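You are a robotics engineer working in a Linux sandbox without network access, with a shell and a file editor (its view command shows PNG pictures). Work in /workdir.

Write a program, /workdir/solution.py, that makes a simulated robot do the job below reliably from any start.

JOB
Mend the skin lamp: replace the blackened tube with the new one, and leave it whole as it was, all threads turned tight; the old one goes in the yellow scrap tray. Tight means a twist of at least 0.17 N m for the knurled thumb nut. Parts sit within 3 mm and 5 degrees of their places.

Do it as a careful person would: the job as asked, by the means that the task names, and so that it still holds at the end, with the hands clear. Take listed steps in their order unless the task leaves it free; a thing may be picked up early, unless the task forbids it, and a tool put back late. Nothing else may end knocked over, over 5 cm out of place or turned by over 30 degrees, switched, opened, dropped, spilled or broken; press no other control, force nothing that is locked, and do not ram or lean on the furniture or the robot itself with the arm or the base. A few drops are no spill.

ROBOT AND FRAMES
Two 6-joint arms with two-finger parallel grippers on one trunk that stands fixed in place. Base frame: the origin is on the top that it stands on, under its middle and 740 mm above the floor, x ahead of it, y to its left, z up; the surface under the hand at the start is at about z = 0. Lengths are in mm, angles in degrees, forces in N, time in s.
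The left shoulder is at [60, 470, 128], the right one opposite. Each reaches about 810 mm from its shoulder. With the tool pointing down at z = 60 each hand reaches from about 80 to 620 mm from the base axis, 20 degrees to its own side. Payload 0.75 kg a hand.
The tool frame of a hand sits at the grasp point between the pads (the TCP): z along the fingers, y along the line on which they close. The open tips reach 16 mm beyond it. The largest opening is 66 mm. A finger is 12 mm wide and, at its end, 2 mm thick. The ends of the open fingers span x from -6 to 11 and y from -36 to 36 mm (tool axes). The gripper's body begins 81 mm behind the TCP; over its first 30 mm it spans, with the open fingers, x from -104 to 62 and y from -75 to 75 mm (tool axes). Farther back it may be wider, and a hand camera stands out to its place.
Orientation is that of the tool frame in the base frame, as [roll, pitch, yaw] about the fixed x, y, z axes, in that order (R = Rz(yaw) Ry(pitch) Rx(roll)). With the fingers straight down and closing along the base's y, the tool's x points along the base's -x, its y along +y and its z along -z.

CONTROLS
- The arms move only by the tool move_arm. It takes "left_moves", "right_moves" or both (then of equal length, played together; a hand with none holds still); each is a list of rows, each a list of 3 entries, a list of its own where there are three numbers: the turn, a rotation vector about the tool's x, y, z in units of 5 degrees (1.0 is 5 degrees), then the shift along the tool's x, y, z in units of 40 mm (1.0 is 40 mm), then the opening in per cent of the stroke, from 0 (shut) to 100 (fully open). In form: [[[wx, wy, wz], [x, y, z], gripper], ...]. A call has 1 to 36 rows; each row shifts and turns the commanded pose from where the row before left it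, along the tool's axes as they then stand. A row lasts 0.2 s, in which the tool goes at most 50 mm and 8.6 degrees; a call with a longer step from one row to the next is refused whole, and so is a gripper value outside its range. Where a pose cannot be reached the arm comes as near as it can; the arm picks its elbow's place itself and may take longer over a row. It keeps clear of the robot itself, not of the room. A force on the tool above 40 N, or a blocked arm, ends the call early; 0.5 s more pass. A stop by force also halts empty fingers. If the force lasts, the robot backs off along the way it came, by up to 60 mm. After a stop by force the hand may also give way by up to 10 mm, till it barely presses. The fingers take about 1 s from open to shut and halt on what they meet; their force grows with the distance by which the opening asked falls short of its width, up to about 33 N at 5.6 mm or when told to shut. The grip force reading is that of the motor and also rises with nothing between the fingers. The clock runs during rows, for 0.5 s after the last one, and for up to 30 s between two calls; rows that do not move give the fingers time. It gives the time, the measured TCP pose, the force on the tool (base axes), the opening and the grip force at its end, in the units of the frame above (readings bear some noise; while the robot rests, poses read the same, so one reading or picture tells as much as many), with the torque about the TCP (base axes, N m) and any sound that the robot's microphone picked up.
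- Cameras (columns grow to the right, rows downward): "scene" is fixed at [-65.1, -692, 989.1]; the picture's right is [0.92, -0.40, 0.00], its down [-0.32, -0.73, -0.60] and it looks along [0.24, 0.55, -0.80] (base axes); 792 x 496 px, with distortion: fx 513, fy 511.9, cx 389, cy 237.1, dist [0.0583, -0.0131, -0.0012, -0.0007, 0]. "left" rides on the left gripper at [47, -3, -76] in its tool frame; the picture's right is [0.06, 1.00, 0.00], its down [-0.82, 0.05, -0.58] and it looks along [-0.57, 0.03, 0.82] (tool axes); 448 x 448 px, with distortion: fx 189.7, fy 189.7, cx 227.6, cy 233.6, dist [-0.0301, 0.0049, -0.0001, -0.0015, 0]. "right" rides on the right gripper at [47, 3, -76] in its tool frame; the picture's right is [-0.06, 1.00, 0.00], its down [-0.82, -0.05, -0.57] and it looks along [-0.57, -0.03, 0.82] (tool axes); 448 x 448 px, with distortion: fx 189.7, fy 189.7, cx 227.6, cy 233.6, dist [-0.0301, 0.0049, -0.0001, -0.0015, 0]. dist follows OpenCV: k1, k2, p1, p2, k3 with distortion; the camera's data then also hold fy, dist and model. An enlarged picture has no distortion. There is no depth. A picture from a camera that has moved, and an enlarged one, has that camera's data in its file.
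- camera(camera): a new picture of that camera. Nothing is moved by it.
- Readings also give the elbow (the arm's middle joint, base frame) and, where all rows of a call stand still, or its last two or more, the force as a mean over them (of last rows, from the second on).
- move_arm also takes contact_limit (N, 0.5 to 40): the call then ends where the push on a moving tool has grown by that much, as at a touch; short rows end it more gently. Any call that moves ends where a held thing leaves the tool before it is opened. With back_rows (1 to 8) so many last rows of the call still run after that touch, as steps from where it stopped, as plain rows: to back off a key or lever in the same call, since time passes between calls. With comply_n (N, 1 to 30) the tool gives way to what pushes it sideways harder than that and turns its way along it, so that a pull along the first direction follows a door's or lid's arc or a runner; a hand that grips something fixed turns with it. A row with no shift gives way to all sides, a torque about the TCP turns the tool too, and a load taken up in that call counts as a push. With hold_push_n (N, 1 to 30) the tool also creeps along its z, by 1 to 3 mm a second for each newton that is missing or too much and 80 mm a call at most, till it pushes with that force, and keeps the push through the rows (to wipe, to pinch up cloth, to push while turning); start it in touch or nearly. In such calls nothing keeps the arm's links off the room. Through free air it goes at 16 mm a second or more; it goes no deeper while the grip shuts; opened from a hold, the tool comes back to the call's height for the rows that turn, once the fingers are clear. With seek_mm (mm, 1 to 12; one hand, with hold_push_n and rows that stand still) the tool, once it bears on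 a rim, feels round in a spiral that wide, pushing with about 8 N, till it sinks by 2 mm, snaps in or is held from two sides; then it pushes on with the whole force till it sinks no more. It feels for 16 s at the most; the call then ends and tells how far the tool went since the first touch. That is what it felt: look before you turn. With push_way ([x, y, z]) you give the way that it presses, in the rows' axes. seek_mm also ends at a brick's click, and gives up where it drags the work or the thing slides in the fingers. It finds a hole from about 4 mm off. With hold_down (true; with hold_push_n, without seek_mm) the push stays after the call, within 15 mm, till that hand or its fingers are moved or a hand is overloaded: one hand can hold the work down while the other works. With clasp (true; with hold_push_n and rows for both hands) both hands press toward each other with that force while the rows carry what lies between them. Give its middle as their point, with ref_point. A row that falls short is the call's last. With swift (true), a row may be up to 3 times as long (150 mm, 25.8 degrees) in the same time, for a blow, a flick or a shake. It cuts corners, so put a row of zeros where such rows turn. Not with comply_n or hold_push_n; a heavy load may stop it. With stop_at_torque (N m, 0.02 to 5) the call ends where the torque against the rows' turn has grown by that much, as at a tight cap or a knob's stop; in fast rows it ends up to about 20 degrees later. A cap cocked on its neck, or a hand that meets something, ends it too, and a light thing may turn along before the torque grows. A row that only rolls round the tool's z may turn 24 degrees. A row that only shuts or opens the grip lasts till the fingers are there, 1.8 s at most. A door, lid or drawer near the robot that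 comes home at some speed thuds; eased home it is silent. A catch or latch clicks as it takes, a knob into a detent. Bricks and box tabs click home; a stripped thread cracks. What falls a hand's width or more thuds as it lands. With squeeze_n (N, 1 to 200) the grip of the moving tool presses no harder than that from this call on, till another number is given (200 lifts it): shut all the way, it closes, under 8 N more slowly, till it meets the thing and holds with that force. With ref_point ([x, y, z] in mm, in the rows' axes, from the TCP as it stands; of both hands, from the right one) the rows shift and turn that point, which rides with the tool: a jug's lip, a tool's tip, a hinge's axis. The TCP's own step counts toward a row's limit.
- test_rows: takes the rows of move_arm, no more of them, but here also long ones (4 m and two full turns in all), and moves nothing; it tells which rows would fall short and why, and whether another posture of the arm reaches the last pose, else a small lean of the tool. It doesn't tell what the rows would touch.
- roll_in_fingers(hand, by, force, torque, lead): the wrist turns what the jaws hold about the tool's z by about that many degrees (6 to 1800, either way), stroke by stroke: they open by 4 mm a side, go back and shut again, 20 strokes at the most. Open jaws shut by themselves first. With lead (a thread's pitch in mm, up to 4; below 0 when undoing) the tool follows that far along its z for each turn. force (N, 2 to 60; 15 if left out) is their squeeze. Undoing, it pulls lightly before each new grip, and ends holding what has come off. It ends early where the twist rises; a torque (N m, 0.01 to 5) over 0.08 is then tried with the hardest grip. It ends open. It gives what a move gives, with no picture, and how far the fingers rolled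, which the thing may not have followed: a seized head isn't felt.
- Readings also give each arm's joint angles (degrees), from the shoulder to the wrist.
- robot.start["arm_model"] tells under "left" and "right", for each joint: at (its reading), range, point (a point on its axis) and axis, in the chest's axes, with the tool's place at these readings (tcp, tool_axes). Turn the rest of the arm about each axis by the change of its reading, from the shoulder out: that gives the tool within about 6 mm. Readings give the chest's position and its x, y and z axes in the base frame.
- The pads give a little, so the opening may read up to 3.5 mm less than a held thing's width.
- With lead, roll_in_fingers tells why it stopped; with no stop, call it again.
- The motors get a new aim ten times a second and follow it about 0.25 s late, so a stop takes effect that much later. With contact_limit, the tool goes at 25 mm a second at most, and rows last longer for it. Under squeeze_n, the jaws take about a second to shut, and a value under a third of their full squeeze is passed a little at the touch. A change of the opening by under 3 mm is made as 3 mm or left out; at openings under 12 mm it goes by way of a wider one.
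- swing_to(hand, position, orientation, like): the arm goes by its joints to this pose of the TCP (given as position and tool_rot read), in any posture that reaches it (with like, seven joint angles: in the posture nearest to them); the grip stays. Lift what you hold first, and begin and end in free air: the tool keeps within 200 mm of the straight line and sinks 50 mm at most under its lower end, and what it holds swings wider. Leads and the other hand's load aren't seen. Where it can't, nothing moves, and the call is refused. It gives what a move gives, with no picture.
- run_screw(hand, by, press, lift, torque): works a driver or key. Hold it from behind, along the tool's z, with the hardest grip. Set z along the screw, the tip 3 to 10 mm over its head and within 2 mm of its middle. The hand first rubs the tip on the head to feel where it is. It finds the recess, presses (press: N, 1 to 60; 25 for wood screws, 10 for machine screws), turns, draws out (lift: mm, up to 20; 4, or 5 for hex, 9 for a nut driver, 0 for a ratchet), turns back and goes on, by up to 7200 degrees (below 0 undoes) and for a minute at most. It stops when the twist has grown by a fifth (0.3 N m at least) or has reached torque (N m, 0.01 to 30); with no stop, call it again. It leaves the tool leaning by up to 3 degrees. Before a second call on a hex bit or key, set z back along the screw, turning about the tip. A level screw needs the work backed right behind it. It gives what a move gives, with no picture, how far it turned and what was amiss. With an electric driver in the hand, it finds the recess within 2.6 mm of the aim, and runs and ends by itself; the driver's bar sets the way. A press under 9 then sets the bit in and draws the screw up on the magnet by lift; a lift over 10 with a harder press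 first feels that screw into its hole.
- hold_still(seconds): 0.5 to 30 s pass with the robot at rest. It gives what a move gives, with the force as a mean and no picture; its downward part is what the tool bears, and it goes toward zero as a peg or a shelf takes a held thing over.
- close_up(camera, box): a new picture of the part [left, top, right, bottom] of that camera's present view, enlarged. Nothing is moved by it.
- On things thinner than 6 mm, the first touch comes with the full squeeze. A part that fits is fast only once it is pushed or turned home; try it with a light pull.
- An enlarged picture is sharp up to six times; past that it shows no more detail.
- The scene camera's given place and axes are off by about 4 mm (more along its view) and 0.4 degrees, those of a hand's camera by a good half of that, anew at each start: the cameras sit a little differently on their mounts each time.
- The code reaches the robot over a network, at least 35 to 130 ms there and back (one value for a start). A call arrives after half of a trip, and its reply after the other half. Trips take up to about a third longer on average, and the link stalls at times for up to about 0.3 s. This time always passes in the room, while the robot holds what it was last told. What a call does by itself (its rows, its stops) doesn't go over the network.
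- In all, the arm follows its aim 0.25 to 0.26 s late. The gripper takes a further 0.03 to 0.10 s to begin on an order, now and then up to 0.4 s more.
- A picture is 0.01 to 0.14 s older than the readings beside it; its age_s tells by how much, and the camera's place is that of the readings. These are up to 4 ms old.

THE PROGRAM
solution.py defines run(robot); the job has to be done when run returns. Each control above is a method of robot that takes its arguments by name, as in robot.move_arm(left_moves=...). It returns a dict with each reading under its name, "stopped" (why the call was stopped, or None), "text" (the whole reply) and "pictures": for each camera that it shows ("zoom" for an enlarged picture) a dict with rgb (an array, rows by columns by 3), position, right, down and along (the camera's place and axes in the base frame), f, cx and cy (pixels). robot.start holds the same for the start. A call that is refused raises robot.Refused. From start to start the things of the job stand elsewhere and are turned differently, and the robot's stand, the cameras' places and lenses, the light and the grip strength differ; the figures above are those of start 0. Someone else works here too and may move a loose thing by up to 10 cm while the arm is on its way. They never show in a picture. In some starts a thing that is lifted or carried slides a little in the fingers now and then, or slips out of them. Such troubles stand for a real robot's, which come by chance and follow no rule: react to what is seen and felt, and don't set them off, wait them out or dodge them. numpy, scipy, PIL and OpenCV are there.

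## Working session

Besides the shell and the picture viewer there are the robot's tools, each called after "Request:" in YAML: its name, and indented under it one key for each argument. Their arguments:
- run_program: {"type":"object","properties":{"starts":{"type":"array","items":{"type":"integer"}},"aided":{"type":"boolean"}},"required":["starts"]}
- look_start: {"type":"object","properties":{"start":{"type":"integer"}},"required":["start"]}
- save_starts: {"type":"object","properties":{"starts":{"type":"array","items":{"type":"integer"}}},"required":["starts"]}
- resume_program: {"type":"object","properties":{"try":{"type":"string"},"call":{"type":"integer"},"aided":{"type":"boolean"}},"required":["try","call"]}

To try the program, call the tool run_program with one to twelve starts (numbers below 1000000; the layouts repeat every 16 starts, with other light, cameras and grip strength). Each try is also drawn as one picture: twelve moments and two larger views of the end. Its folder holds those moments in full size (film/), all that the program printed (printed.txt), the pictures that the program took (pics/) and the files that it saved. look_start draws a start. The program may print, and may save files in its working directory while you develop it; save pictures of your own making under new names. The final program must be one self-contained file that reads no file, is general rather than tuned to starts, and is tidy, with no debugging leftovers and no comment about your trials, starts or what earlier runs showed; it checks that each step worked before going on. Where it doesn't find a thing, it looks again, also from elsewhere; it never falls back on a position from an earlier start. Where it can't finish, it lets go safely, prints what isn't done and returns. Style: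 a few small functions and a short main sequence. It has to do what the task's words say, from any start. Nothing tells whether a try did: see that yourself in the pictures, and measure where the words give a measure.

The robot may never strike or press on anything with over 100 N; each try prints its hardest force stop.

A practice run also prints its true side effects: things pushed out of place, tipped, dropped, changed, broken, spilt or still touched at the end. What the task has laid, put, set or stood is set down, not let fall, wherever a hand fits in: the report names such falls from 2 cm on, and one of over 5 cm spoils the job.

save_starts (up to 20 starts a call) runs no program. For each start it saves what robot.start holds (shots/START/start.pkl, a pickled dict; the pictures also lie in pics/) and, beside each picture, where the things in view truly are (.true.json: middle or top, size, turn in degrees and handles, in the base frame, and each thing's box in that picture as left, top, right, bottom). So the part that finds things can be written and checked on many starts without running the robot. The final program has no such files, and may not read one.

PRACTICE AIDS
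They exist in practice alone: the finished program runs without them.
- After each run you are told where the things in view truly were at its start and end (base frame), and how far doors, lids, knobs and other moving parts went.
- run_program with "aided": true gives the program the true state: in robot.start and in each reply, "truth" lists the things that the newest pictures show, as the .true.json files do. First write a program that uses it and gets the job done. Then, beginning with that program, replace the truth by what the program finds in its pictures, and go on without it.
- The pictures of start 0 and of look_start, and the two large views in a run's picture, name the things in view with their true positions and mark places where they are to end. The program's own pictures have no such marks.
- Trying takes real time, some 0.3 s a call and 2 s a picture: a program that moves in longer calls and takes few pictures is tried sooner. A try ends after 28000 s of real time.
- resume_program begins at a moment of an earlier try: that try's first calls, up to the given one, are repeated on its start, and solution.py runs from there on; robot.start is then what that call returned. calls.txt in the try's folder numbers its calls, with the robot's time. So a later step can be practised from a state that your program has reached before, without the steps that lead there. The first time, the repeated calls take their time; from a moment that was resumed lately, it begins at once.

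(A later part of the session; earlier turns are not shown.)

```bash
cd /workdir && ls && cat mk.sh && wc -l src/* && cat src/b_hand.py
```

```text
dev
mk.sh
pics
runs
shots
solution.py
src
src_v2
src_v3
start0
v
#!/bin/bash
cd /workdir; cat src/a_vision.py src/b_hand.py src/c_job.py > dev/sol.py
if [ "$1" = final ]; then cp dev/sol.py solution.py; else cat dev/sol.py dev/tail.py $1 > solution.py; fi
python -c "import solution" && wc -l dev/sol.py; rm -rf __pycache__
  298 src/a_vision.py
  372 src/b_hand.py
  458 src/c_job.py
 1128 total


class Thing:
    """Something to be found, with the least fit that counts as a find and its last known pose."""

    def __init__(self, name, model, count, share, height=0, slack=(20, 20, 8, 4, 4, 5), roam=110):
        self.name, self.model, self.count, self.share = name, model, count, share
        self.height, self.slack, self.roam = height, slack, roam
        self.pose, self.twins, self.is_level, self.is_lost = None, [], False, True

    def fits(self, view, guess, radius, turn):
        starts = search(view, self.model, guess, radius, np.arange(-turn, turn + 1, 5), 2 + radius // 150)
        return [fit(view, self.model, start, self.slack) for start in [guess] + starts]

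    def locate(self, view, guess, radius, turn=0, strictness=.8):
        """The thing's pose near the guess, or None; the places of its twins don't count."""
        share = strictness * self.share
        fits = [f for f in self.fits(view, guess, radius, turn) if f.count >= self.count and f.share >= share
                and all(norm(f.pose[:2, 3] - twin[:2]) > 25 for twin in self.twins)]
        return max(fits, key=lambda f: f.count).pose if fits else None

    def locate_held(self, view, guess):
        pose = self.locate(view, guess, 10)
        return guess if pose is None else pose


class Tube(Thing):
    """A tube, known also by how much darker it is at its ends; a loose one may lie askew on other things."""

    def __init__(self, name, model, share, darkening):
        super().__init__(name, model, 45, share, 10)
        self.darkening = darkening

    def fits(self, view, guess, radius, turn):
        fits = super().fits(view, guess, radius, turn)
        if radius > 20:
            fits += super().fits(view, shift(0, 0, 20) @ guess, radius, turn)
            skews = [frame(rot(0, *skew)) for skew in product((-9, 0, 9), repeat=2)]
            fits = [fit(view, self.model, found.pose @ skew, self.slack) for found in fits for skew in skews]
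        patches = [corners((x - 3, -3, 0), (x + 3, 3, 0)) for x in (0, -50, 50)]
        for found in fits:
            middle, *ends = np.median(sample(view.maps['light'], view.pixels(apply(found.pose, patches))), 1)
            if radius <= 20 or abs(middle - max(ends) - self.darkening) < .35 and found.pose[0, 3] < 520:
                yield found

    def locate_held(self, view, guess):
        """With the nearer cap out of view, the picture can't tell how far the tube has slid along."""
        pose = super().locate_held(view, guess)
        is_unsure = sample(view.blind, view.pixels(apply(guess, [-61 * X]))).any()
        return pose @ shift(is_unsure * (inv(pose) @ guess)[0, 3], 0, 0)


class Nut(Thing):
    """A nut that stands on its boss or on its head."""

    def __init__(self):
        super().__init__('nut', nut_edges, 30, .35, slack=(5, 5, 5, 1, 1, .1), roam=30)

    def fits(self, view, guess, radius, turn):
        for start in [guess] + search(view, self.model, guess, radius, [0], .5):
            found = fit(view, self.model, start, self.slack)
            hole, top = (view.pixels(apply(found.pose, ring(radius, 16, 20)[0])) for radius in (2, 5.2))
            is_pierced = sample(view.maps['light'], top).min() - np.median(sample(view.maps['light'], hole)) > .2
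            if is_pierced and np.median(abs(sample(view.maps['warm'], top))) < .12:
                yield found

    def locate_held(self, view, guess):
        """The fingers hide its sides, so the picture tells its direction but not its distance."""
        pose = super().locate_held(view, guess)
        ray = apply(pose, 16 * Z) - view.pose[:3, 3]
        return shift(*ray * (guess[2, 3] - pose[2, 3]) / ray[2]) @ pose


class LyingNut(Thing):
    """A nut on its side, with its axis along x; it is known by its knurl."""

    def __init__(self):
        super().__init__('lying nut', None, 0, .18, roam=30)

    def fits(self, view, guess, radius, turn):
        points = plane(guess[:3, 3], 2 * radius + 60, .5, guess[2, 3] + 14)
        points, score, angle = (grid[60:-60, 60:-60] for grid in (points, *knurl_score(view, points)))
        for _ in range(6):
            best = np.unravel_index(score.argmax(), score.shape)
            heading = angle[best] if self.is_lost else bearing(guess[:3, 0])
            yield Fit(frame(rot(0, 0, heading), points[best] - 14 * Z), score[best], score[best])
            score[norm(points - points[best], axis=2) < 15] = -1


# ---------------------------------------------------------------- hands

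class Trouble(Exception):
    """What keeps a step from going on."""


OPEN, ARM_LENGTH, WORKING_REACH, LOOKOUT_HEIGHT, HIGH_CARRY = 66, 580, 555, 320, 135
DESCENT = 12  # the most that a row goes down
# Places to look for things, ahead of an arm's foot and inward from it.
LOOKOUTS = (110, 310), (240, 0), (240, 250), (200, -250), (380, -100), (200, 420), (140, 140), (100, 490)


class Hand:
    """One arm. Its pose is the reading, mended by the tilt and the sag that its camera has shown."""

    def __init__(self, robot, side, readings):
        self.robot, self.side, self.readings = robot, side, readings
        self.arm = robot.start['arm_model'][side]
        self.shoulder = np.array(self.arm['point'][1]) + readings['chest position']
        self.foot = self.shoulder[:2]
        self.tilt, self.sag, self.cast, self.opening = np.zeros(3), 0, 0, OPEN
        self.eye = inv(self.pose) @ View(robot.start['pictures'][side]).pose
        self.load, self.held, self.heard = None, np.eye(4), ''

    def read(self, name):
        return np.array(self.readings[f'{self.side}_{name}'], float)

    def read_pose(self):
        return frame(Rotation.from_euler('xyz', self.read('tool_rot'), degrees=True).as_matrix(), self.read('position'))

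    def azimuth(self, pose):
        return bearing(pose[:2, 3] - self.foot)

    def wrist(self, pose):
        """The angle of the last joint in a pose that points down."""
        return wrap(self.azimuth(pose) - bearing(pose[:3, 1]) + 90)

    def error(self, pose):
        return np.r_[0, 0, -self.sag, rot(0, 0, self.azimuth(pose)) @ self.tilt]

    @property
    def pose(self):
        return nudge(self.read_pose(), self.error(self.read_pose()))

    def is_at(self, goal, tolerance):
        miss = gap(goal, self.pose)
        return norm(miss[:2]) < tolerance and abs(miss[2]) < 4 and norm(miss[3:]) < 1.2 * tolerance

    def reaches(self, thing):
        return norm(thing.pose[:2, 3] - self.foot) < WORKING_REACH

    def within_reach(self, pose):
        """The pose, brought down and in as far as the arm's length demands."""
        wrist = apply(pose, -200 * Z) - self.shoulder
        height = min(wrist[2], np.sqrt(max(ARM_LENGTH ** 2 - norm(wrist[:2]) ** 2, 170 ** 2)))
        out = min(norm(wrist[:2]), np.sqrt(ARM_LENGTH ** 2 - height ** 2))
        return shift(*np.r_[out * unit(wrist[:2]), height] - wrist) @ pose

    def jacobian(self):
        chain, columns = shift(*self.readings['chest position']), []
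        for j in (0, 1, 3, 4, 5, 6):
            axis, point = chain[:3, :3] @ self.arm['axis'][j], apply(chain, self.arm['point'][j])
            columns.append(np.r_[np.radians(np.cross(axis, self.read('position') - point)), axis])
            turn = rot(*axis * (self.read('joint angles')[j] - self.arm['at'][j]))
            chain = frame(turn, point - turn @ point) @ chain
        return np.array(columns).T

    # Moving

    def play(self, steps, **options):
        """Run (turn, shift) steps in the tool's axes; tells whether one of the options stopped them."""
        rows = [[(turn / 5).tolist(), (way / 40).tolist(), 100 * self.opening / OPEN] for turn, way in steps]
        for first in range(0, len(rows), 36):
            reply = self.robot.move_arm(**{self.side + '_moves': rows[first:first + 36]}, **options)
            self.readings.update(reply)
            self.heard += ''.join(line for line in reply['text'].splitlines() if line.startswith('heard'))
            if self.load and self.read('width') < 8:
                thing, self.load = self.load, None
                thing.pose, thing.is_lost = self.pose @ self.held, True
                raise Trouble(f'the {thing.name} slipped out of the fingers')
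            if len(rows) > 1 and "robot's body" in reply['text']:
                self.play([(0 * Z, 20 * X @ self.pose[:3, :3])])
            if len(rows) > 1 and 'out of reach' in reply['text'] or reply['stopped'] and not options:
                raise Trouble(reply['stopped'] or f"the {self.side} arm can't get there")
            if reply['stopped']:
                return True
        return False

    def go(self, *path, step=30, **options):
        now, steps = self.read_pose(), []
        for goal in path:
            change = gap(nudge(goal, -self.error(goal)), now)
            count = 1 + int(max(norm(change[:3]) / step, norm(change[3:]) / 8, -change[2] / DESCENT))
            for _ in range(count):
                steps.append((change[3:] @ now[:3, :3] / count, change[:3] @ now[:3, :3] / count))
                now = nudge(now, change / count)
        return self.play(steps, **options)

    def rise(self, height, step=10):
        self.go(self.within_reach(shift(0, 0, height) @ self.pose), step=step)

    def roll(self, angle, deeper=0, step=24, **options):
        count = 1 + int(abs(angle) / step)
        return self.play([(angle / count * Z, deeper / count * Z)] * count, **options)

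    def face(self, pose):
        self.roll(self.wrist(pose) - self.read('joint angles')[6])

    def push(self, force, **options):
        self.play([(0 * Z, 0 * Z)] * 8, hold_push_n=force, **options)

    def ease(self):
        """Take a push off, so that the hand doesn't plunge when it lets go."""
        for _ in range(12):
            if self.read('contact_force')[2] > 5:
                self.rise(2.5)

    def travel(self, goal, height=100):
        """Go up, then across to above the goal, keeping off the arm's foot and within the wrist's range."""
        start, end = (shift(0, 0, max(height - T[2, 3], 0)) @ T for T in (self.pose, goal))
        start[2, 3] = max(start[2, 3], min(end[2, 3], 180))  # higher up the wrist can't lean
        turn = self.azimuth(end) - self.azimuth(start) - self.wrist(end) + self.wrist(start)
        lean, way = rotvec(end @ inv(frame(rot(0, 0, turn)) @ start)), (end - start)[:2, 3]
        climb = max(end[2, 3] - start[2, 3], 0)
        path = [start] * 3
        for part in np.linspace(0, 1, 2 + int(max(norm(way) / 24, (abs(turn) + norm(lean)) / 7))):
            out = start[:2, 3] + part * way - self.foot
            place = np.r_[self.foot + unit(out) * max(norm(out), 185), start[2, 3] + part * climb]
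            path.append(frame(rot(*part * lean) @ rot(0, 0, part * turn) @ start[:3, :3], place))
        self.go(*map(self.within_reach, path + [path[-1], end]))

    def settle(self, goal, tolerance):
        """Come to rest at the goal with every joint arriving from the same side, past its friction."""
        for _ in range(4):
            joints = self.jacobian()
            up = np.linalg.solve(joints, [0, 0, 12, 0, 0, 0])
            side = np.sign(up)
            side[[0, 3, 5]] = 1, -np.sign(joints[:3, 0] @ joints[:3, 3]), 1
            detour = joints @ (side * np.maximum(abs(up), 1.4))
            self.go(*[nudge(goal, detour * part) for part in (1, 1, .7, .4, .2, .07, 0)])
            if self.is_at(goal, tolerance):
                return

    def lower(self, goal, beyond=12):
        """Feel the way down to the goal and beyond it; tells how far above it the hand came to bear."""
        short = np.inf
        for limit in (6, 8, 11, 12, 12, 12):  # the joints' friction can pass for a light touch
            self.go(shift(0, 0, -beyond) @ goal, step=2.5, contact_limit=limit)
            before, short = short, self.pose[2, 3] - goal[2, 3]
            if short < 2 or limit > 8 and before - short < 1:
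                break
        return short

    # Gripping

    def jaws(self, opening):
        self.opening, self.load, self.held = opening, None, np.eye(4)
        self.roll(0)

    def grip(self, width):
        self.jaws(0)
        if not width - 4.5 < self.read('width') < width + 3:
            raise Trouble(f'the fingers shut to {self.read("width")} mm instead of {width} mm')

    def take(self, thing, width):
        self.grip(width)
        self.load, self.held = thing, inv(self.pose) @ thing.pose

    def release(self):
        self.ease()
        if self.load:
            self.load.pose = self.pose @ self.held
        self.jaws(min(max(self.opening, 1.2 * float(self.read('width')) + 7), OPEN))
        self.rise(max(40, 100 - self.pose[2, 3]), step=5)

    # Seeing

    def view(self, box=None):
        """A picture, or an enlarged part of it, with the fingers hidden."""
        view = View(self.robot.close_up(camera=self.side, box=box)['pictures']['zoom'] if box
                    else self.robot.camera(camera=self.side)['pictures'][self.side], self.cast)
        view.pose = self.pose @ self.eye
        finger = np.r_[corners((-3, -1.5, 17), (9.5, 3, 17)), corners((-34, 7, -70), (27, 38, -70))]
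        for side in (1, -1):
            view.hide(apply(self.pose, (finger + self.read('width') / 2 * Y) * [1, side, 1]))
        return view

    def calibrate(self):
        """Find where the camera sits on its mount from the fingers, and its colour cast from the table."""
        self.jaws(40)
        view = View(self.robot.close_up(camera=self.side, box=[130, 110, 330, 310])['pictures']['zoom'])
        view.pose = self.eye
        edges, slack = finger_edges(self.read('width')), (4, 4, 4, .15, .15, .15)
        guesses = [shift(*self.eye[:3, :3] @ off) for off in product((-4, 0, 4), (-4, 0, 4), (-8, 0, 8))]
        fingers = max((fit(view, lambda eye: edges, guess, slack) for guess in guesses), key=lambda f: f.count)
        if fingers.share < .75:
            raise Trouble("the fingers don't show clearly")
        self.eye = inv(fingers.pose) @ self.eye
        self.jaws(OPEN)
        self.cast += np.median(self.view().maps['warm'][:200])

    def note(self, thing, pose):
        """Keep the pose that was seen; a thing that is known to stand level shows the hand's own error."""
        if thing.is_level:
            seen = inv(self.pose) @ pose
            self.tilt += rot(0, 0, -self.azimuth(self.pose)) @ np.degrees(np.cross(pose[:3, 2], Z))
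            self.sag += (self.pose @ seen)[2, 3]
            pose = level(self.pose @ seen, 0)
        thing.pose, thing.is_lost = pose, False

    def sight(self, thing):
        """See afresh where the thing is, and how the load sits in the fingers."""
        view = self.view()
        if self.load:
            self.held = inv(self.pose) @ self.load.locate_held(view, self.pose @ self.held)
        for radius, turn, strictness in ((20, 5, 1.25), (thing.roam, 90, 1), (20, 5, .78)):
            pose = thing.locate(view, thing.pose, radius, turn, strictness)
            if pose is not None:
                self.note(thing, pose)
                return view
        thing.is_lost = True
        raise Trouble(f"the {thing.name} isn't where it was")

    def look_down(self, place):
        if not self.load:
            self.opening = OPEN
        out = place[:2] - self.foot
        self.travel(down(0, (*self.foot + unit(out) * np.clip(norm(out), 185, 470), LOOKOUT_HEIGHT)))
        return self.view()

    def lookouts(self, thing):
        """The places to look down on: where the thing was last, then all over the arm's reach."""
        places = [self.foot + (ahead, -inward * np.sign(self.foot[1])) for ahead, inward in LOOKOUTS]
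        return places if thing.pose is None else [thing.pose[:2, 3]] + places

    def find(self, thing):
        """Look all round for a sure sight of the thing, then for a fair one; it may lie on another."""
        for strictness, place in product((1.3, 1.15, 1), self.lookouts(thing)):
            view = self.look_down(place)
            for raised in (0, 25):
                pose = thing.locate(view, frame(rot(0, 0, 90), (*place, thing.height + raised)), 300, 90, strictness)
                if pose is not None:
                    return self.note(thing, pose)
        raise Trouble(f"the {thing.name} can't be found")

    def line_up(self, thing, offset, hover, tolerance=1, height=100):
        """Hover over the pose that puts the load, or the bare tool, at this offset on the thing; give that pose."""
        if thing.is_lost:
            self.find(thing)
        if not self.load:
            self.jaws(OPEN)
        for tries in range(10):
            aim = shift(0, 0, hover) @ thing.pose @ offset @ inv(self.held)
            miss = gap(aim, self.pose)
            if tries and self.is_at(aim, tolerance * max(1, tries / 4)):
                return shift(0, 0, -hover) @ aim
            if norm(miss[:2]) > 25 or norm(miss[3:]) > 20:
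                self.travel(aim, height)
            else:
                self.settle(aim, .7 * tolerance)
            self.sight(thing)
        raise Trouble(f"the hand doesn't come to rest over the {thing.name}")

    def reach(self, goal, opening, beyond=0, leeway=4.5):
        self.jaws(opening)
        if self.lower(goal, beyond) > leeway:
            raise Trouble('something is in the way of the fingers')

    def set_down(self, pose, height=100):
        goal = pose @ inv(self.held)
        self.travel(goal, height)
        self.go(shift(0, 0, 30) @ goal, step=15)
        self.lower(goal)
        self.release()

    def back_off(self):
        if self.pose[2, 3] < 130:
            self.rise(40, step=5) if self.load else self.release()

    def stand_back(self):
        if self.load:
            self.set_down(self.load.pose, HIGH_CARRY)
        self.travel(down(0, (*self.foot + (240, 0), LOOKOUT_HEIGHT)))
```

```bash
cd /workdir && cat src/c_job.py
```

```text
# ---------------------------------------------------------------- the job

STUDS, SEATS = (87, -87), (50, -50)  # along and across the lamp
NUT_WIDTH, NUT_HEIGHT, TUBE_WIDTH, HOOD_WIDTH = 24, 16, 16, 48
PAD = 3  # the middle of the fingertips, along the tool's x
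STROKE, THREAD = 270, 2170  # degrees
FIRM_TWIST, LEAST_TWIST = .36, .28  # N m as read, with the wrist's friction in them
CELL, TRIES = 3, 10


def map_table(view, place, height=0):
    """Points round a place, which of them are in view, and which show bare table."""
    points = plane(place, 70, CELL, height)
    pixels, near = view.pixels(points), norm(points[..., :2] - place[:2], axis=2) < 120
    light, warm = (blur(sample(view.maps[name], pixels), 1) for name in ('light', 'warm'))
    shown, smooth = sample(view.blind, pixels) == 0, np.hypot(*np.gradient(light)) < .06
    return points, shown, shown & smooth & (abs(warm - np.median(warm[near])) < .05)


def free_spot(hand, wishes, half_size):
    """The middle of a bare patch of table, as near as can be to one of the wishes."""
    patch = np.ones(2 * np.array(half_size) // CELL + 1, np.uint8)
    for wish in np.array(wishes):
        points, _, bare = map_table(hand.look_down(wish), wish)
        out = norm(points[..., :2] - hand.foot, axis=2)
        free = (cv2.erode(bare.astype(np.uint8), patch, borderValue=0) > 0) & (out > 220) & (out < WORKING_REACH - 30)
        if free.any():
            return frame(rot(0, 0, 90), min(points[free], key=lambda point: norm(point[:2] - wish[:2])))
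    raise Trouble('there is no bare patch of table')


def find_clearing(hand):
    return free_spot(hand, hand.foot + [(240, -270), (360, -250), (330, -100), (80, -270)], (100, 125))


def crowded_side(view, place):
    """The bearing from a nut's place toward the trunk, or toward what stands closest round it."""
    if norm(place[:2]) < 100:
        return bearing(-place)
    points, shown, bare = map_table(view, place, place[2] + 12)
    ways = (points - place)[shown & ~bare][:, :2]
    distances = norm(ways, axis=1)
    return bearing((ways[distances > 26] / distances[distances > 26, None] ** 4).sum(0))


def turn_toward(hand, thing, heading, period):
    """Turn the thing's frame by whole periods, as near to the heading as the wrist can follow."""
    poses = [thing.pose @ frame(rot(0, 0, turn)) for turn in range(0, 360, period)]
    thing.pose = min((pose for pose in poses if abs(hand.wrist(pose)) < 158),
                     key=lambda pose: abs(wrap(bearing(pose[:3, 0]) - heading)))


def is_upside_down(hand, nut):
    """Set the fingertips on the nut's head and feel for a boss between them."""
    goal = hand.line_up(nut, down(0, (PAD, 0, 26)), 18, .8)
    hand.jaws(19)
    hand.lower(goal)
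    hand.jaws(0)
    width = hand.read('width')
    hand.release()
    if width > 18:
        raise Trouble('the fingertips missed the top of the nut')
    return width > 8


def move_nut(hand, nut, spot, leans, turn=0):
    """Carry the nut to the spot; where the hand's lean changes on the way, the nut is tipped over."""
    before, after = (down(0, 9 * Z, lean) @ shift(-PAD, 0, -10) for lean in leans)
    hand.reach(hand.line_up(nut, before, 50, 1.5), NUT_WIDTH + 14, 3)
    hand.jaws(0)
    hand.take(nut, NUT_HEIGHT if hand.read('width') < 19 else NUT_WIDTH)
    hand.set_down(frame(rot(0, 0, hand.azimuth(spot) + turn), spot[:3, 3]) @ after @ hand.held, 50 if turn else 100)


def drag_nut(hand, nut, height):
    """Draw the nut out of a nook with the shut fingertips on top of it."""
    hand.reach(hand.line_up(nut, down(0, (3, 0, height + 3), 30) @ shift(-PAD, 0, -16), 50, 1.5), 0, 12, 8)
    way = shift(*-55 * nut.pose[:3, 0])
    hand.go(shift(0, 0, -3) @ way @ hand.pose, step=4, contact_limit=15)
    hand.release()
    nut.pose = way @ nut.pose


class Job:
    """The steps; each of them can be begun anew after a trouble."""

    def __init__(self, robot):
        readings = dict(robot.start)
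        self.hands = self.left, self.right = Hand(robot, 'left', readings), Hand(robot, 'right', readings)
        self.troubles = Trouble, robot.Refused
        self.lamp = Thing('lamp', cover_edges, 60, .55)
        self.cover = Thing('cover', cover_edges, 60, .55, -22)
        self.tray = Thing('tray', tray_edges, 35, .6)
        self.new_tube = Tube('new tube', tube_edges, .65, 0)
        self.old_tube = Tube('old tube', old_tube_edges, .45, 1)
        self.nuts = {stud: Nut() for stud in STUDS}
        self.lamp.is_level = self.tray.is_level = True
        self.on_stud, self.tries = set(STUDS), 0
        self.seat = self.spot = self.clearing = None

    def attempt(self, step, *args):
        for self.tries in range(TRIES):
            try:
                step(*args)
                return True
            except self.troubles as trouble:
                print(f'{step.__name__}: {trouble}')
            for hand in self.hands:
                with suppress(*self.troubles):
                    hand.back_off()
                    if hand is self.left and hand.load is not self.old_tube:
                        hand.stand_back()
        return False

    def clear_hands(self):
        for hand in self.hands:
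            hand.stand_back()

    def survey(self):
        hand, lamp = self.right, self.lamp
        for each in self.hands:
            each.look_down(each.foot + (240, -115 - 20 * self.tries))
            each.calibrate()
        self.clearing = find_clearing(hand)
        hand.line_up(lamp, down(0, (-8 * self.tries, 0, 130)), 0, 10)
        view = hand.sight(lamp)
        ends = [[(along, seat + side, 34) for along in (-52, -46, -40) for side in (-4, 0, 4)] for seat in SEATS]
        light = sample(view.maps['light'], view.pixels(apply(lamp.pose, ends))).mean(1)
        if np.ptp(light) < .25:
            raise Trouble('neither tube looks blackened')
        self.seat = SEATS[light.argmin()]
        self.find_tube(hand, self.new_tube)

    # Nuts

    def facing(self, stud):
        """The heading on the lamp at which the camera sees the cover from above the stud."""
        return self.right.wrist(self.lamp.pose @ down(0, (stud, 0, 0))) - 155 if stud > 0 else 0

    def straddle_nut(self, stud, ahead=0, height=66):
        """See that the nut is on its stud and bring the fingers down beside it; tells its height over the cover."""
        hand, lamp, nut = self.right, self.lamp, self.nuts[stud]
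        goal = hand.line_up(lamp, down(self.facing(stud), (stud + ahead, 0, height)), 24)
        nut.pose = lamp.pose @ shift(stud, 0, 48)
        seen = nut.locate(hand.view(), nut.pose, 3)
        if seen is None or norm(gap(seen, nut.pose)[:2]) > 5:
            self.on_stud.discard(stud)
            nut.is_lost = True
            raise Trouble("the nut isn't on its stud")
        hand.reach(goal, NUT_WIDTH + 10)
        return seen[2, 3] - 45

    def stroke(self, angle, **options):
        """Take a new grip on the nut and turn it, above 0 to tighten; tells how far it went."""
        hand, start = self.right, -np.sign(angle) * STROKE / 2
        hand.ease()
        hand.jaws(NUT_WIDTH + 10)
        hand.roll(start - hand.read('joint angles')[6], np.clip(hand.pose[2, 3] - 66, -1.8, 1.8))
        hand.grip(NUT_WIDTH)
        hand.roll(angle, angle / 360, **options)
        return hand.read('joint angles')[6] - start

    def undo_nut(self, stud):
        hand, lamp, nut = self.right, self.lamp, self.nuts[stud]
        self.straddle_nut(stud)
        self.stroke(-30, step=5, hold_push_n=10)
        for _ in range(THREAD // STROKE + 1):
            self.stroke(-STROKE)
        nut.pose, nut.is_lost = frame(lamp.pose, apply(hand.pose, (0, 0, 16))), False
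        hand.jaws(NUT_WIDTH + 10)
        hand.face(nut.pose @ down(self.facing(stud)))
        hand.take(nut, NUT_WIDTH)
        gripped = hand.pose
        hand.rise(25, step=4)
        hand.sight(lamp)
        if (hand.pose @ hand.held)[2, 3] < 55:
            hand.lower(gripped)
            hand.release()
            raise Trouble('the nut is still on its thread')

    def spot_nut(self, hand, place, stud, strictness):
        """Look down on the place for a nut that stands on the cover, or stands or lies on the table."""
        lamp = self.lamp.locate(hand.look_down(place), self.lamp.pose, self.lamp.roam, 90, 1.25)
        lamp = self.lamp.pose if lamp is None else lamp
        view = hand.view([135, 30, 315, 210])
        view.hide(np.r_[ring(62, 0, 12)[0], ring(62, 40, 12)[0]])  # the trunk's foot
        other = apply(lamp, -stud * X) if -stud in self.on_stud else self.nuts[-stud].pose[:3, 3]
        for nut, height, (x, y) in ((Nut(), 45, (62, 62)), (Nut(), 0, (100, 76)), (LyingNut(), 0, (0, 0))):
            view.hide(apply(lamp, corners((x, y, 45), (-x, -y, height))))
            nut.twins = [other] if x else [other, *apply(self.new_tube.pose, [66 * X, -66 * X])]
            pose = nut.locate(view, frame(rot(0, 0, 90), (*place, height)), 170, 0, strictness if not x else 1)
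            if pose is not None and (not height or (abs(inv(lamp) @ pose)[:2, 3] < (100, 76)).all()):
                if norm((inv(lamp) @ pose)[:2, 3] - (stud, 0)) < 6:
                    self.on_stud.add(stud)
                    raise Trouble('the nut is on its stud after all')
                hand.note(nut, level(pose, pose[2, 3]))
                return nut
            for each in self.on_stud:
                view.hide(apply(lamp, ring(13, 63, 8)[0] + each * X))

    def find_nut(self, stud):
        """Search for a lost nut; gives it as it stands or lies, and the side on which it is crowded."""
        for strictness, hand in product((1.4, 1.2, 1), (self.right, self.left)):
            self.clear_hands()
            for place in hand.lookouts(self.nuts[stud]):
                found = self.spot_nut(hand, place, stud, strictness)
                if found:
                    self.nuts[stud].pose = found.pose
                    return found, crowded_side(hand.view(), found.pose[:3, 3])
        raise Trouble("the nut can't be found")

    def stand_up_nut(self, stud):
        """Bring a lost nut to the clearing, and tip it over there till it stands on its boss."""
        left, right, nut, is_free = self.left, self.right, self.nuts[stud], False
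        for moves in range(9):
            found, crowded = self.find_nut(stud)
            stands, is_clear = isinstance(found, Nut), norm(gap(found.pose, self.clearing)[:2]) < 60
            heading = 90 if is_free or is_clear else crowded + (0, 0, -50, 50, 90)[self.tries // 2]
            wrist = apply(down(heading, found.pose[:3, 3], 18), -200 * Z)
            hand, other = (left, right) if wrist[1] > 20 else (right, left)
            other.stand_back()
            turn_toward(hand, found, heading, 5 if stands else 180 if is_clear else 90)
            if is_clear and stands and not is_upside_down(hand, found):
                return hand.note(nut, found.pose)
            if is_clear:
                move_nut(hand, found, self.clearing, (-32, 50), 68)
            elif self.tries in (3, 5, 7) and not moves and found.pose[2, 3] < 20:
                drag_nut(hand, found, NUT_HEIGHT if stands else NUT_WIDTH)
            else:
                move_nut(hand, found, self.clearing if hand is right else self.nut_spot(left, max(STUDS)), (18, 18))
                is_free = True
            nut.pose = found.pose
        raise Trouble("the nut doesn't come to stand on its boss")

    def nut_spot(self, hand, stud):
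        return free_spot(hand, apply(self.lamp.pose, [(1.75 * stud, -55, 0), (stud, -130, 0)]), (36, 36))

    def pick_nut(self, stud):
        """Take up a loose nut with the fingertips on the table, so that they end level with its boss."""
        hand, nut = self.right, self.nuts[stud]
        if hand.load:
            hand.set_down(hand.load.pose)
        if nut.is_lost or self.tries > 1:
            self.stand_up_nut(stud)
        nut.pose = level(nut.pose, nut.pose[2, 3])
        hand.reach(hand.line_up(nut, down(0, (PAD, 0, 17)), 27, .8), NUT_WIDTH + 10, 12)
        nut.pose[2, 3] = hand.pose[2, 3] - 16
        hand.take(nut, NUT_WIDTH)

    def take_off_nut(self, stud):
        hand, nut = self.right, self.nuts[stud]
        if hand.load is not nut:
            self.spot = self.nut_spot(hand, stud)
            self.undo_nut(stud) if stud in self.on_stud else self.pick_nut(stud)
        hand.set_down(self.spot, 82)
        self.on_stud.discard(stud)
        hand.sight(nut)

    def put_on_nut(self, stud):
        """Try light touches round the aim till the nut drops over the stud; rubbing would tilt it."""
        hand = self.right
        self.pick_nut(stud)
        self.on_stud.add(stud)  # the first place to look, should it slip out
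        for x, y, _ in np.r_[np.zeros((2, 3)), ring(1.1, 0, 3)[0], -ring(1.1, 0, 3)[0]]:
            aim = frame(rot(0, 0, self.facing(stud)), (stud, 0, 51)) @ shift(x + .4, y, 0)
            goal = hand.line_up(self.lamp, aim, 8, .6, 95)
            if hand.lower(goal) < 2.2:
                return hand.release()
            hand.rise(15, step=5)
        raise Trouble("the nut doesn't go onto its stud")

    def run_down_nut(self, stud):
        if self.right.load or stud not in self.on_stud:
            self.put_on_nut(stud)
        self.straddle_nut(stud)
        to_go = THREAD - 80 - self.stroke(STROKE, step=16, stop_at_torque=.15, hold_push_n=5)
        for _ in range(THREAD // STROKE + 2):
            if to_go > 15:
                to_go -= self.stroke(min(to_go, STROKE), step=16, stop_at_torque=.15)
        self.right.release()

    def tighten_nut(self, stud):
        hand, twists = self.right, []
        if self.straddle_nut(stud, PAD, 68) > 3.5:
            hand.release()
            self.take_off_nut(stud)
            self.run_down_nut(stud)
            raise Trouble("the nut hadn't taken its thread")
        hand.face(self.lamp.pose @ down(0, (stud, 0, 0)))
        hand.grip(NUT_WIDTH)
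        while len(twists) < 36 and sum(twist > .2 for twist in twists) < 10 and sum(twists[-2:]) < 2 * FIRM_TWIST:
            hand.roll(4, ref_point=[PAD, 0, 0])
            twists.append(hand.read('moment')[2])
        hand.release()
        if sum(twists[-2:]) < 2 * FIRM_TWIST and np.mean(twists[-6:]) < LEAST_TWIST:
            raise Trouble("the nut isn't tight yet")

    # Cover

    def pick_cover(self):
        hand = self.right
        hand.reach(hand.line_up(self.cover, down(0, (PAD, 0, 65)), 25, height=HIGH_CARRY), OPEN)
        hand.take(self.cover, HOOD_WIDTH)
        hand.rise(60, step=4)

    def take_off_cover(self):
        hand = self.right
        if not hand.load:
            self.clearing = find_clearing(hand)
            if self.cover.pose is None:
                hand.note(self.cover, self.lamp.pose)
            self.pick_cover()
        hand.set_down(self.clearing @ shift(0, 0, -22), HIGH_CARRY)
        hand.sight(self.cover)
        self.lamp.model = body_edges

    def put_on_cover(self):
        hand, lamp = self.right, self.lamp
        if hand.load:  # it hides the lamp
            self.take_off_cover()
            hand.find(lamp)
        self.pick_cover()
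        lens = Thing('lens', lens_edges, 40, .3, slack=(8, 8, 1, .05, .05, 3))
        hand.note(lens, lamp.pose)
        goal = hand.line_up(lens, np.eye(4), 26, .6, HIGH_CARRY)
        if hand.lower(goal) > 3:
            hand.push(10)
        if hand.pose[2, 3] - goal[2, 3] > 3:
            hand.push(10, seek_mm=4)
        if hand.pose[2, 3] - goal[2, 3] > 3:
            raise Trouble("the cover doesn't go over the studs")
        hand.release()
        hand.sight(self.cover)
        if abs(self.cover.pose[2, 3] - lens.pose[2, 3]) > 4:
            raise Trouble("the cover doesn't sit on the lamp")
        lamp.model, lamp.pose = cover_edges, level(self.cover.pose, 0)

    # Tubes

    def find_tube(self, hand, tube):
        tube.twins = apply(self.lamp.pose, [(0, -self.seat, 0), (69, 0, 0), (-69, 0, 0)])  # and the pairs of cradles
        hand.find(tube)
        tube.pose = level(tube.pose, max(tube.pose[2, 3], 8))

    def pick_tube(self, hand, tube):
        """Take up a loose tube where no packing lies beside it, leaning away from what it may lie against."""
        turn_toward(hand, tube, hand.azimuth(tube.pose) / 2, 180)
        hand.line_up(tube, down(0), 80, 5)
        view = hand.sight(tube)
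        places, wish = np.arange(-32, 33, 4), (-8, -8, -28, 16)[self.tries % 4]
        prints = [[(along + x, y, -4) for x in (-10, -5, 0, 5, 10) for y in (-22, -15, 15, 22)] for along in places]
        cardboard = (sample(view.maps['warm'], view.pixels(apply(tube.pose, prints))) > .15).mean(1)
        along = places[(cardboard + .003 * abs(places - wish)).argmin()]
        is_far = tube.pose[0, 3] > 330
        wall = X if is_far else unit(gap(self.lamp.pose, tube.pose)[:3])
        lean, height, spare = (30, 12, 5) if self.tries in (3, 5, 6, 8) else (12 * is_far, 8, 14)
        tube.pose = tube.pose @ frame(rot(lean * wall @ tube.pose[:3, 1], 0, 0))
        goal = hand.line_up(tube, down(0, (along + PAD, 0, height)), 35, 1 + .2 * self.tries)
        hand.reach(goal, TUBE_WIDTH + spare, 3, 16 if self.tries else 4.5)
        hand.take(tube, TUBE_WIDTH)
        hand.rise(40, step=5)

    def pull_out_tube(self):
        """The right hand holds the lamp down while the left one pulls."""
        left, right, lamp = self.left, self.right, self.lamp
        if 'pop' in left.heard:
            return
        left.find(self.tray)
        grip = down(180, (40, self.seat, 30), 16) @ shift(-PAD, 0, -8)
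        left.line_up(lamp, shift(70, 0, 90) @ grip, 0, 10)
        prop = down(-165, (-78, .42 * self.seat, 14), -7) @ shift(-PAD, 0, -16)
        right.reach(right.line_up(lamp, prop, 50, 1.5, 130), 0, 12)
        left.reach(left.line_up(lamp, grip, 30), TUBE_WIDTH + 14)
        for force in (10, 18, 22):
            right.push(force)
        left.note(self.old_tube, lamp.pose @ shift(0, self.seat, 30))
        left.take(self.old_tube, TUBE_WIDTH)
        gripped = left.pose
        for _ in range(20):
            left.rise(4, step=3)
            if 'pop' in left.heard:
                return
        left.lower(gripped)
        left.release()
        raise Trouble("the old tube doesn't come out")

    def is_scrapped(self):
        return (abs(inv(self.tray.pose) @ self.old_tube.pose)[:3, 3] < (12 + 3 * self.tries, 45, 22)).all()

    def hand_over_tube(self):
        """The right hand brings the old tube within the left one's reach."""
        hand, tube = self.right, self.old_tube
        spot = free_spot(hand, apply(self.lamp.pose, [(115, -125, 0)]), (24, 80)) @ shift(0, 0, 8)
        self.find_tube(hand, tube)
        if not self.left.reaches(tube):
            self.pick_tube(hand, tube)
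            hand.set_down(spot)
        hand.stand_back()

    def scrap_tube(self):
        hand, tube = self.left, self.old_tube
        self.right.back_off()
        if not hand.load:
            self.clear_hands()
            if hand.reaches(tube):
                self.find_tube(hand, tube)
            if not hand.reaches(tube):
                self.hand_over_tube()
                self.find_tube(hand, tube)
            if self.is_scrapped():
                return
            self.pick_tube(hand, tube)
        hand.rise(30)
        end = 0 if abs(hand.wrist(self.tray.pose @ inv(hand.held))) < 90 else 180
        goal = hand.line_up(self.tray, frame(rot(0, 0, end), 12 * Z), 45, 2)
        if hand.lower(goal) > 12:
            raise Trouble("the old tube doesn't reach the tray's floor")
        hand.release()
        hand.sight(tube)
        if not self.is_scrapped():
            raise Trouble("the old tube doesn't lie in the tray")

    def put_in_tube(self):
        hand = self.right
        if hand.load and self.tries % 2 == 0:  # for a fresh grip
            hand.stand_back()
        if not hand.load:
            self.find_tube(hand, self.new_tube)
            self.pick_tube(hand, self.new_tube)
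        goal = hand.line_up(self.lamp, shift(0, self.seat, 30), 22, .7)
        hand.heard = ''
        if hand.lower(goal) < 4:
            for force in (12, 18, 24, 30):
                if 'snap' not in hand.heard:
                    hand.push(force)
        if 'snap' not in hand.heard:
            raise Trouble("the new tube doesn't snap in")
        hand.release()

    def sight_lamp(self):
        self.right.line_up(self.lamp, down(0, (PAD, 0, 100)), 0, 5)


def plan(job):
    return [(job.survey,), *[(job.take_off_nut, stud) for stud in STUDS], (job.take_off_cover,),
            (job.pull_out_tube,), (job.scrap_tube,), (job.clear_hands,), (job.put_in_tube,), (job.sight_lamp,),
            (job.put_on_cover,), *[(step, stud) for stud in STUDS for step in (job.run_down_nut, job.tighten_nut)]]


def run(robot):
    job = Job(robot)
    steps = plan(job)
    while steps and job.attempt(*steps[0]):
        del steps[0]
    job.attempt(job.clear_hands)
    print('Not done: ' + ', '.join(step.__name__ for step, *_ in steps) if steps else 'The lamp is mended.')
```

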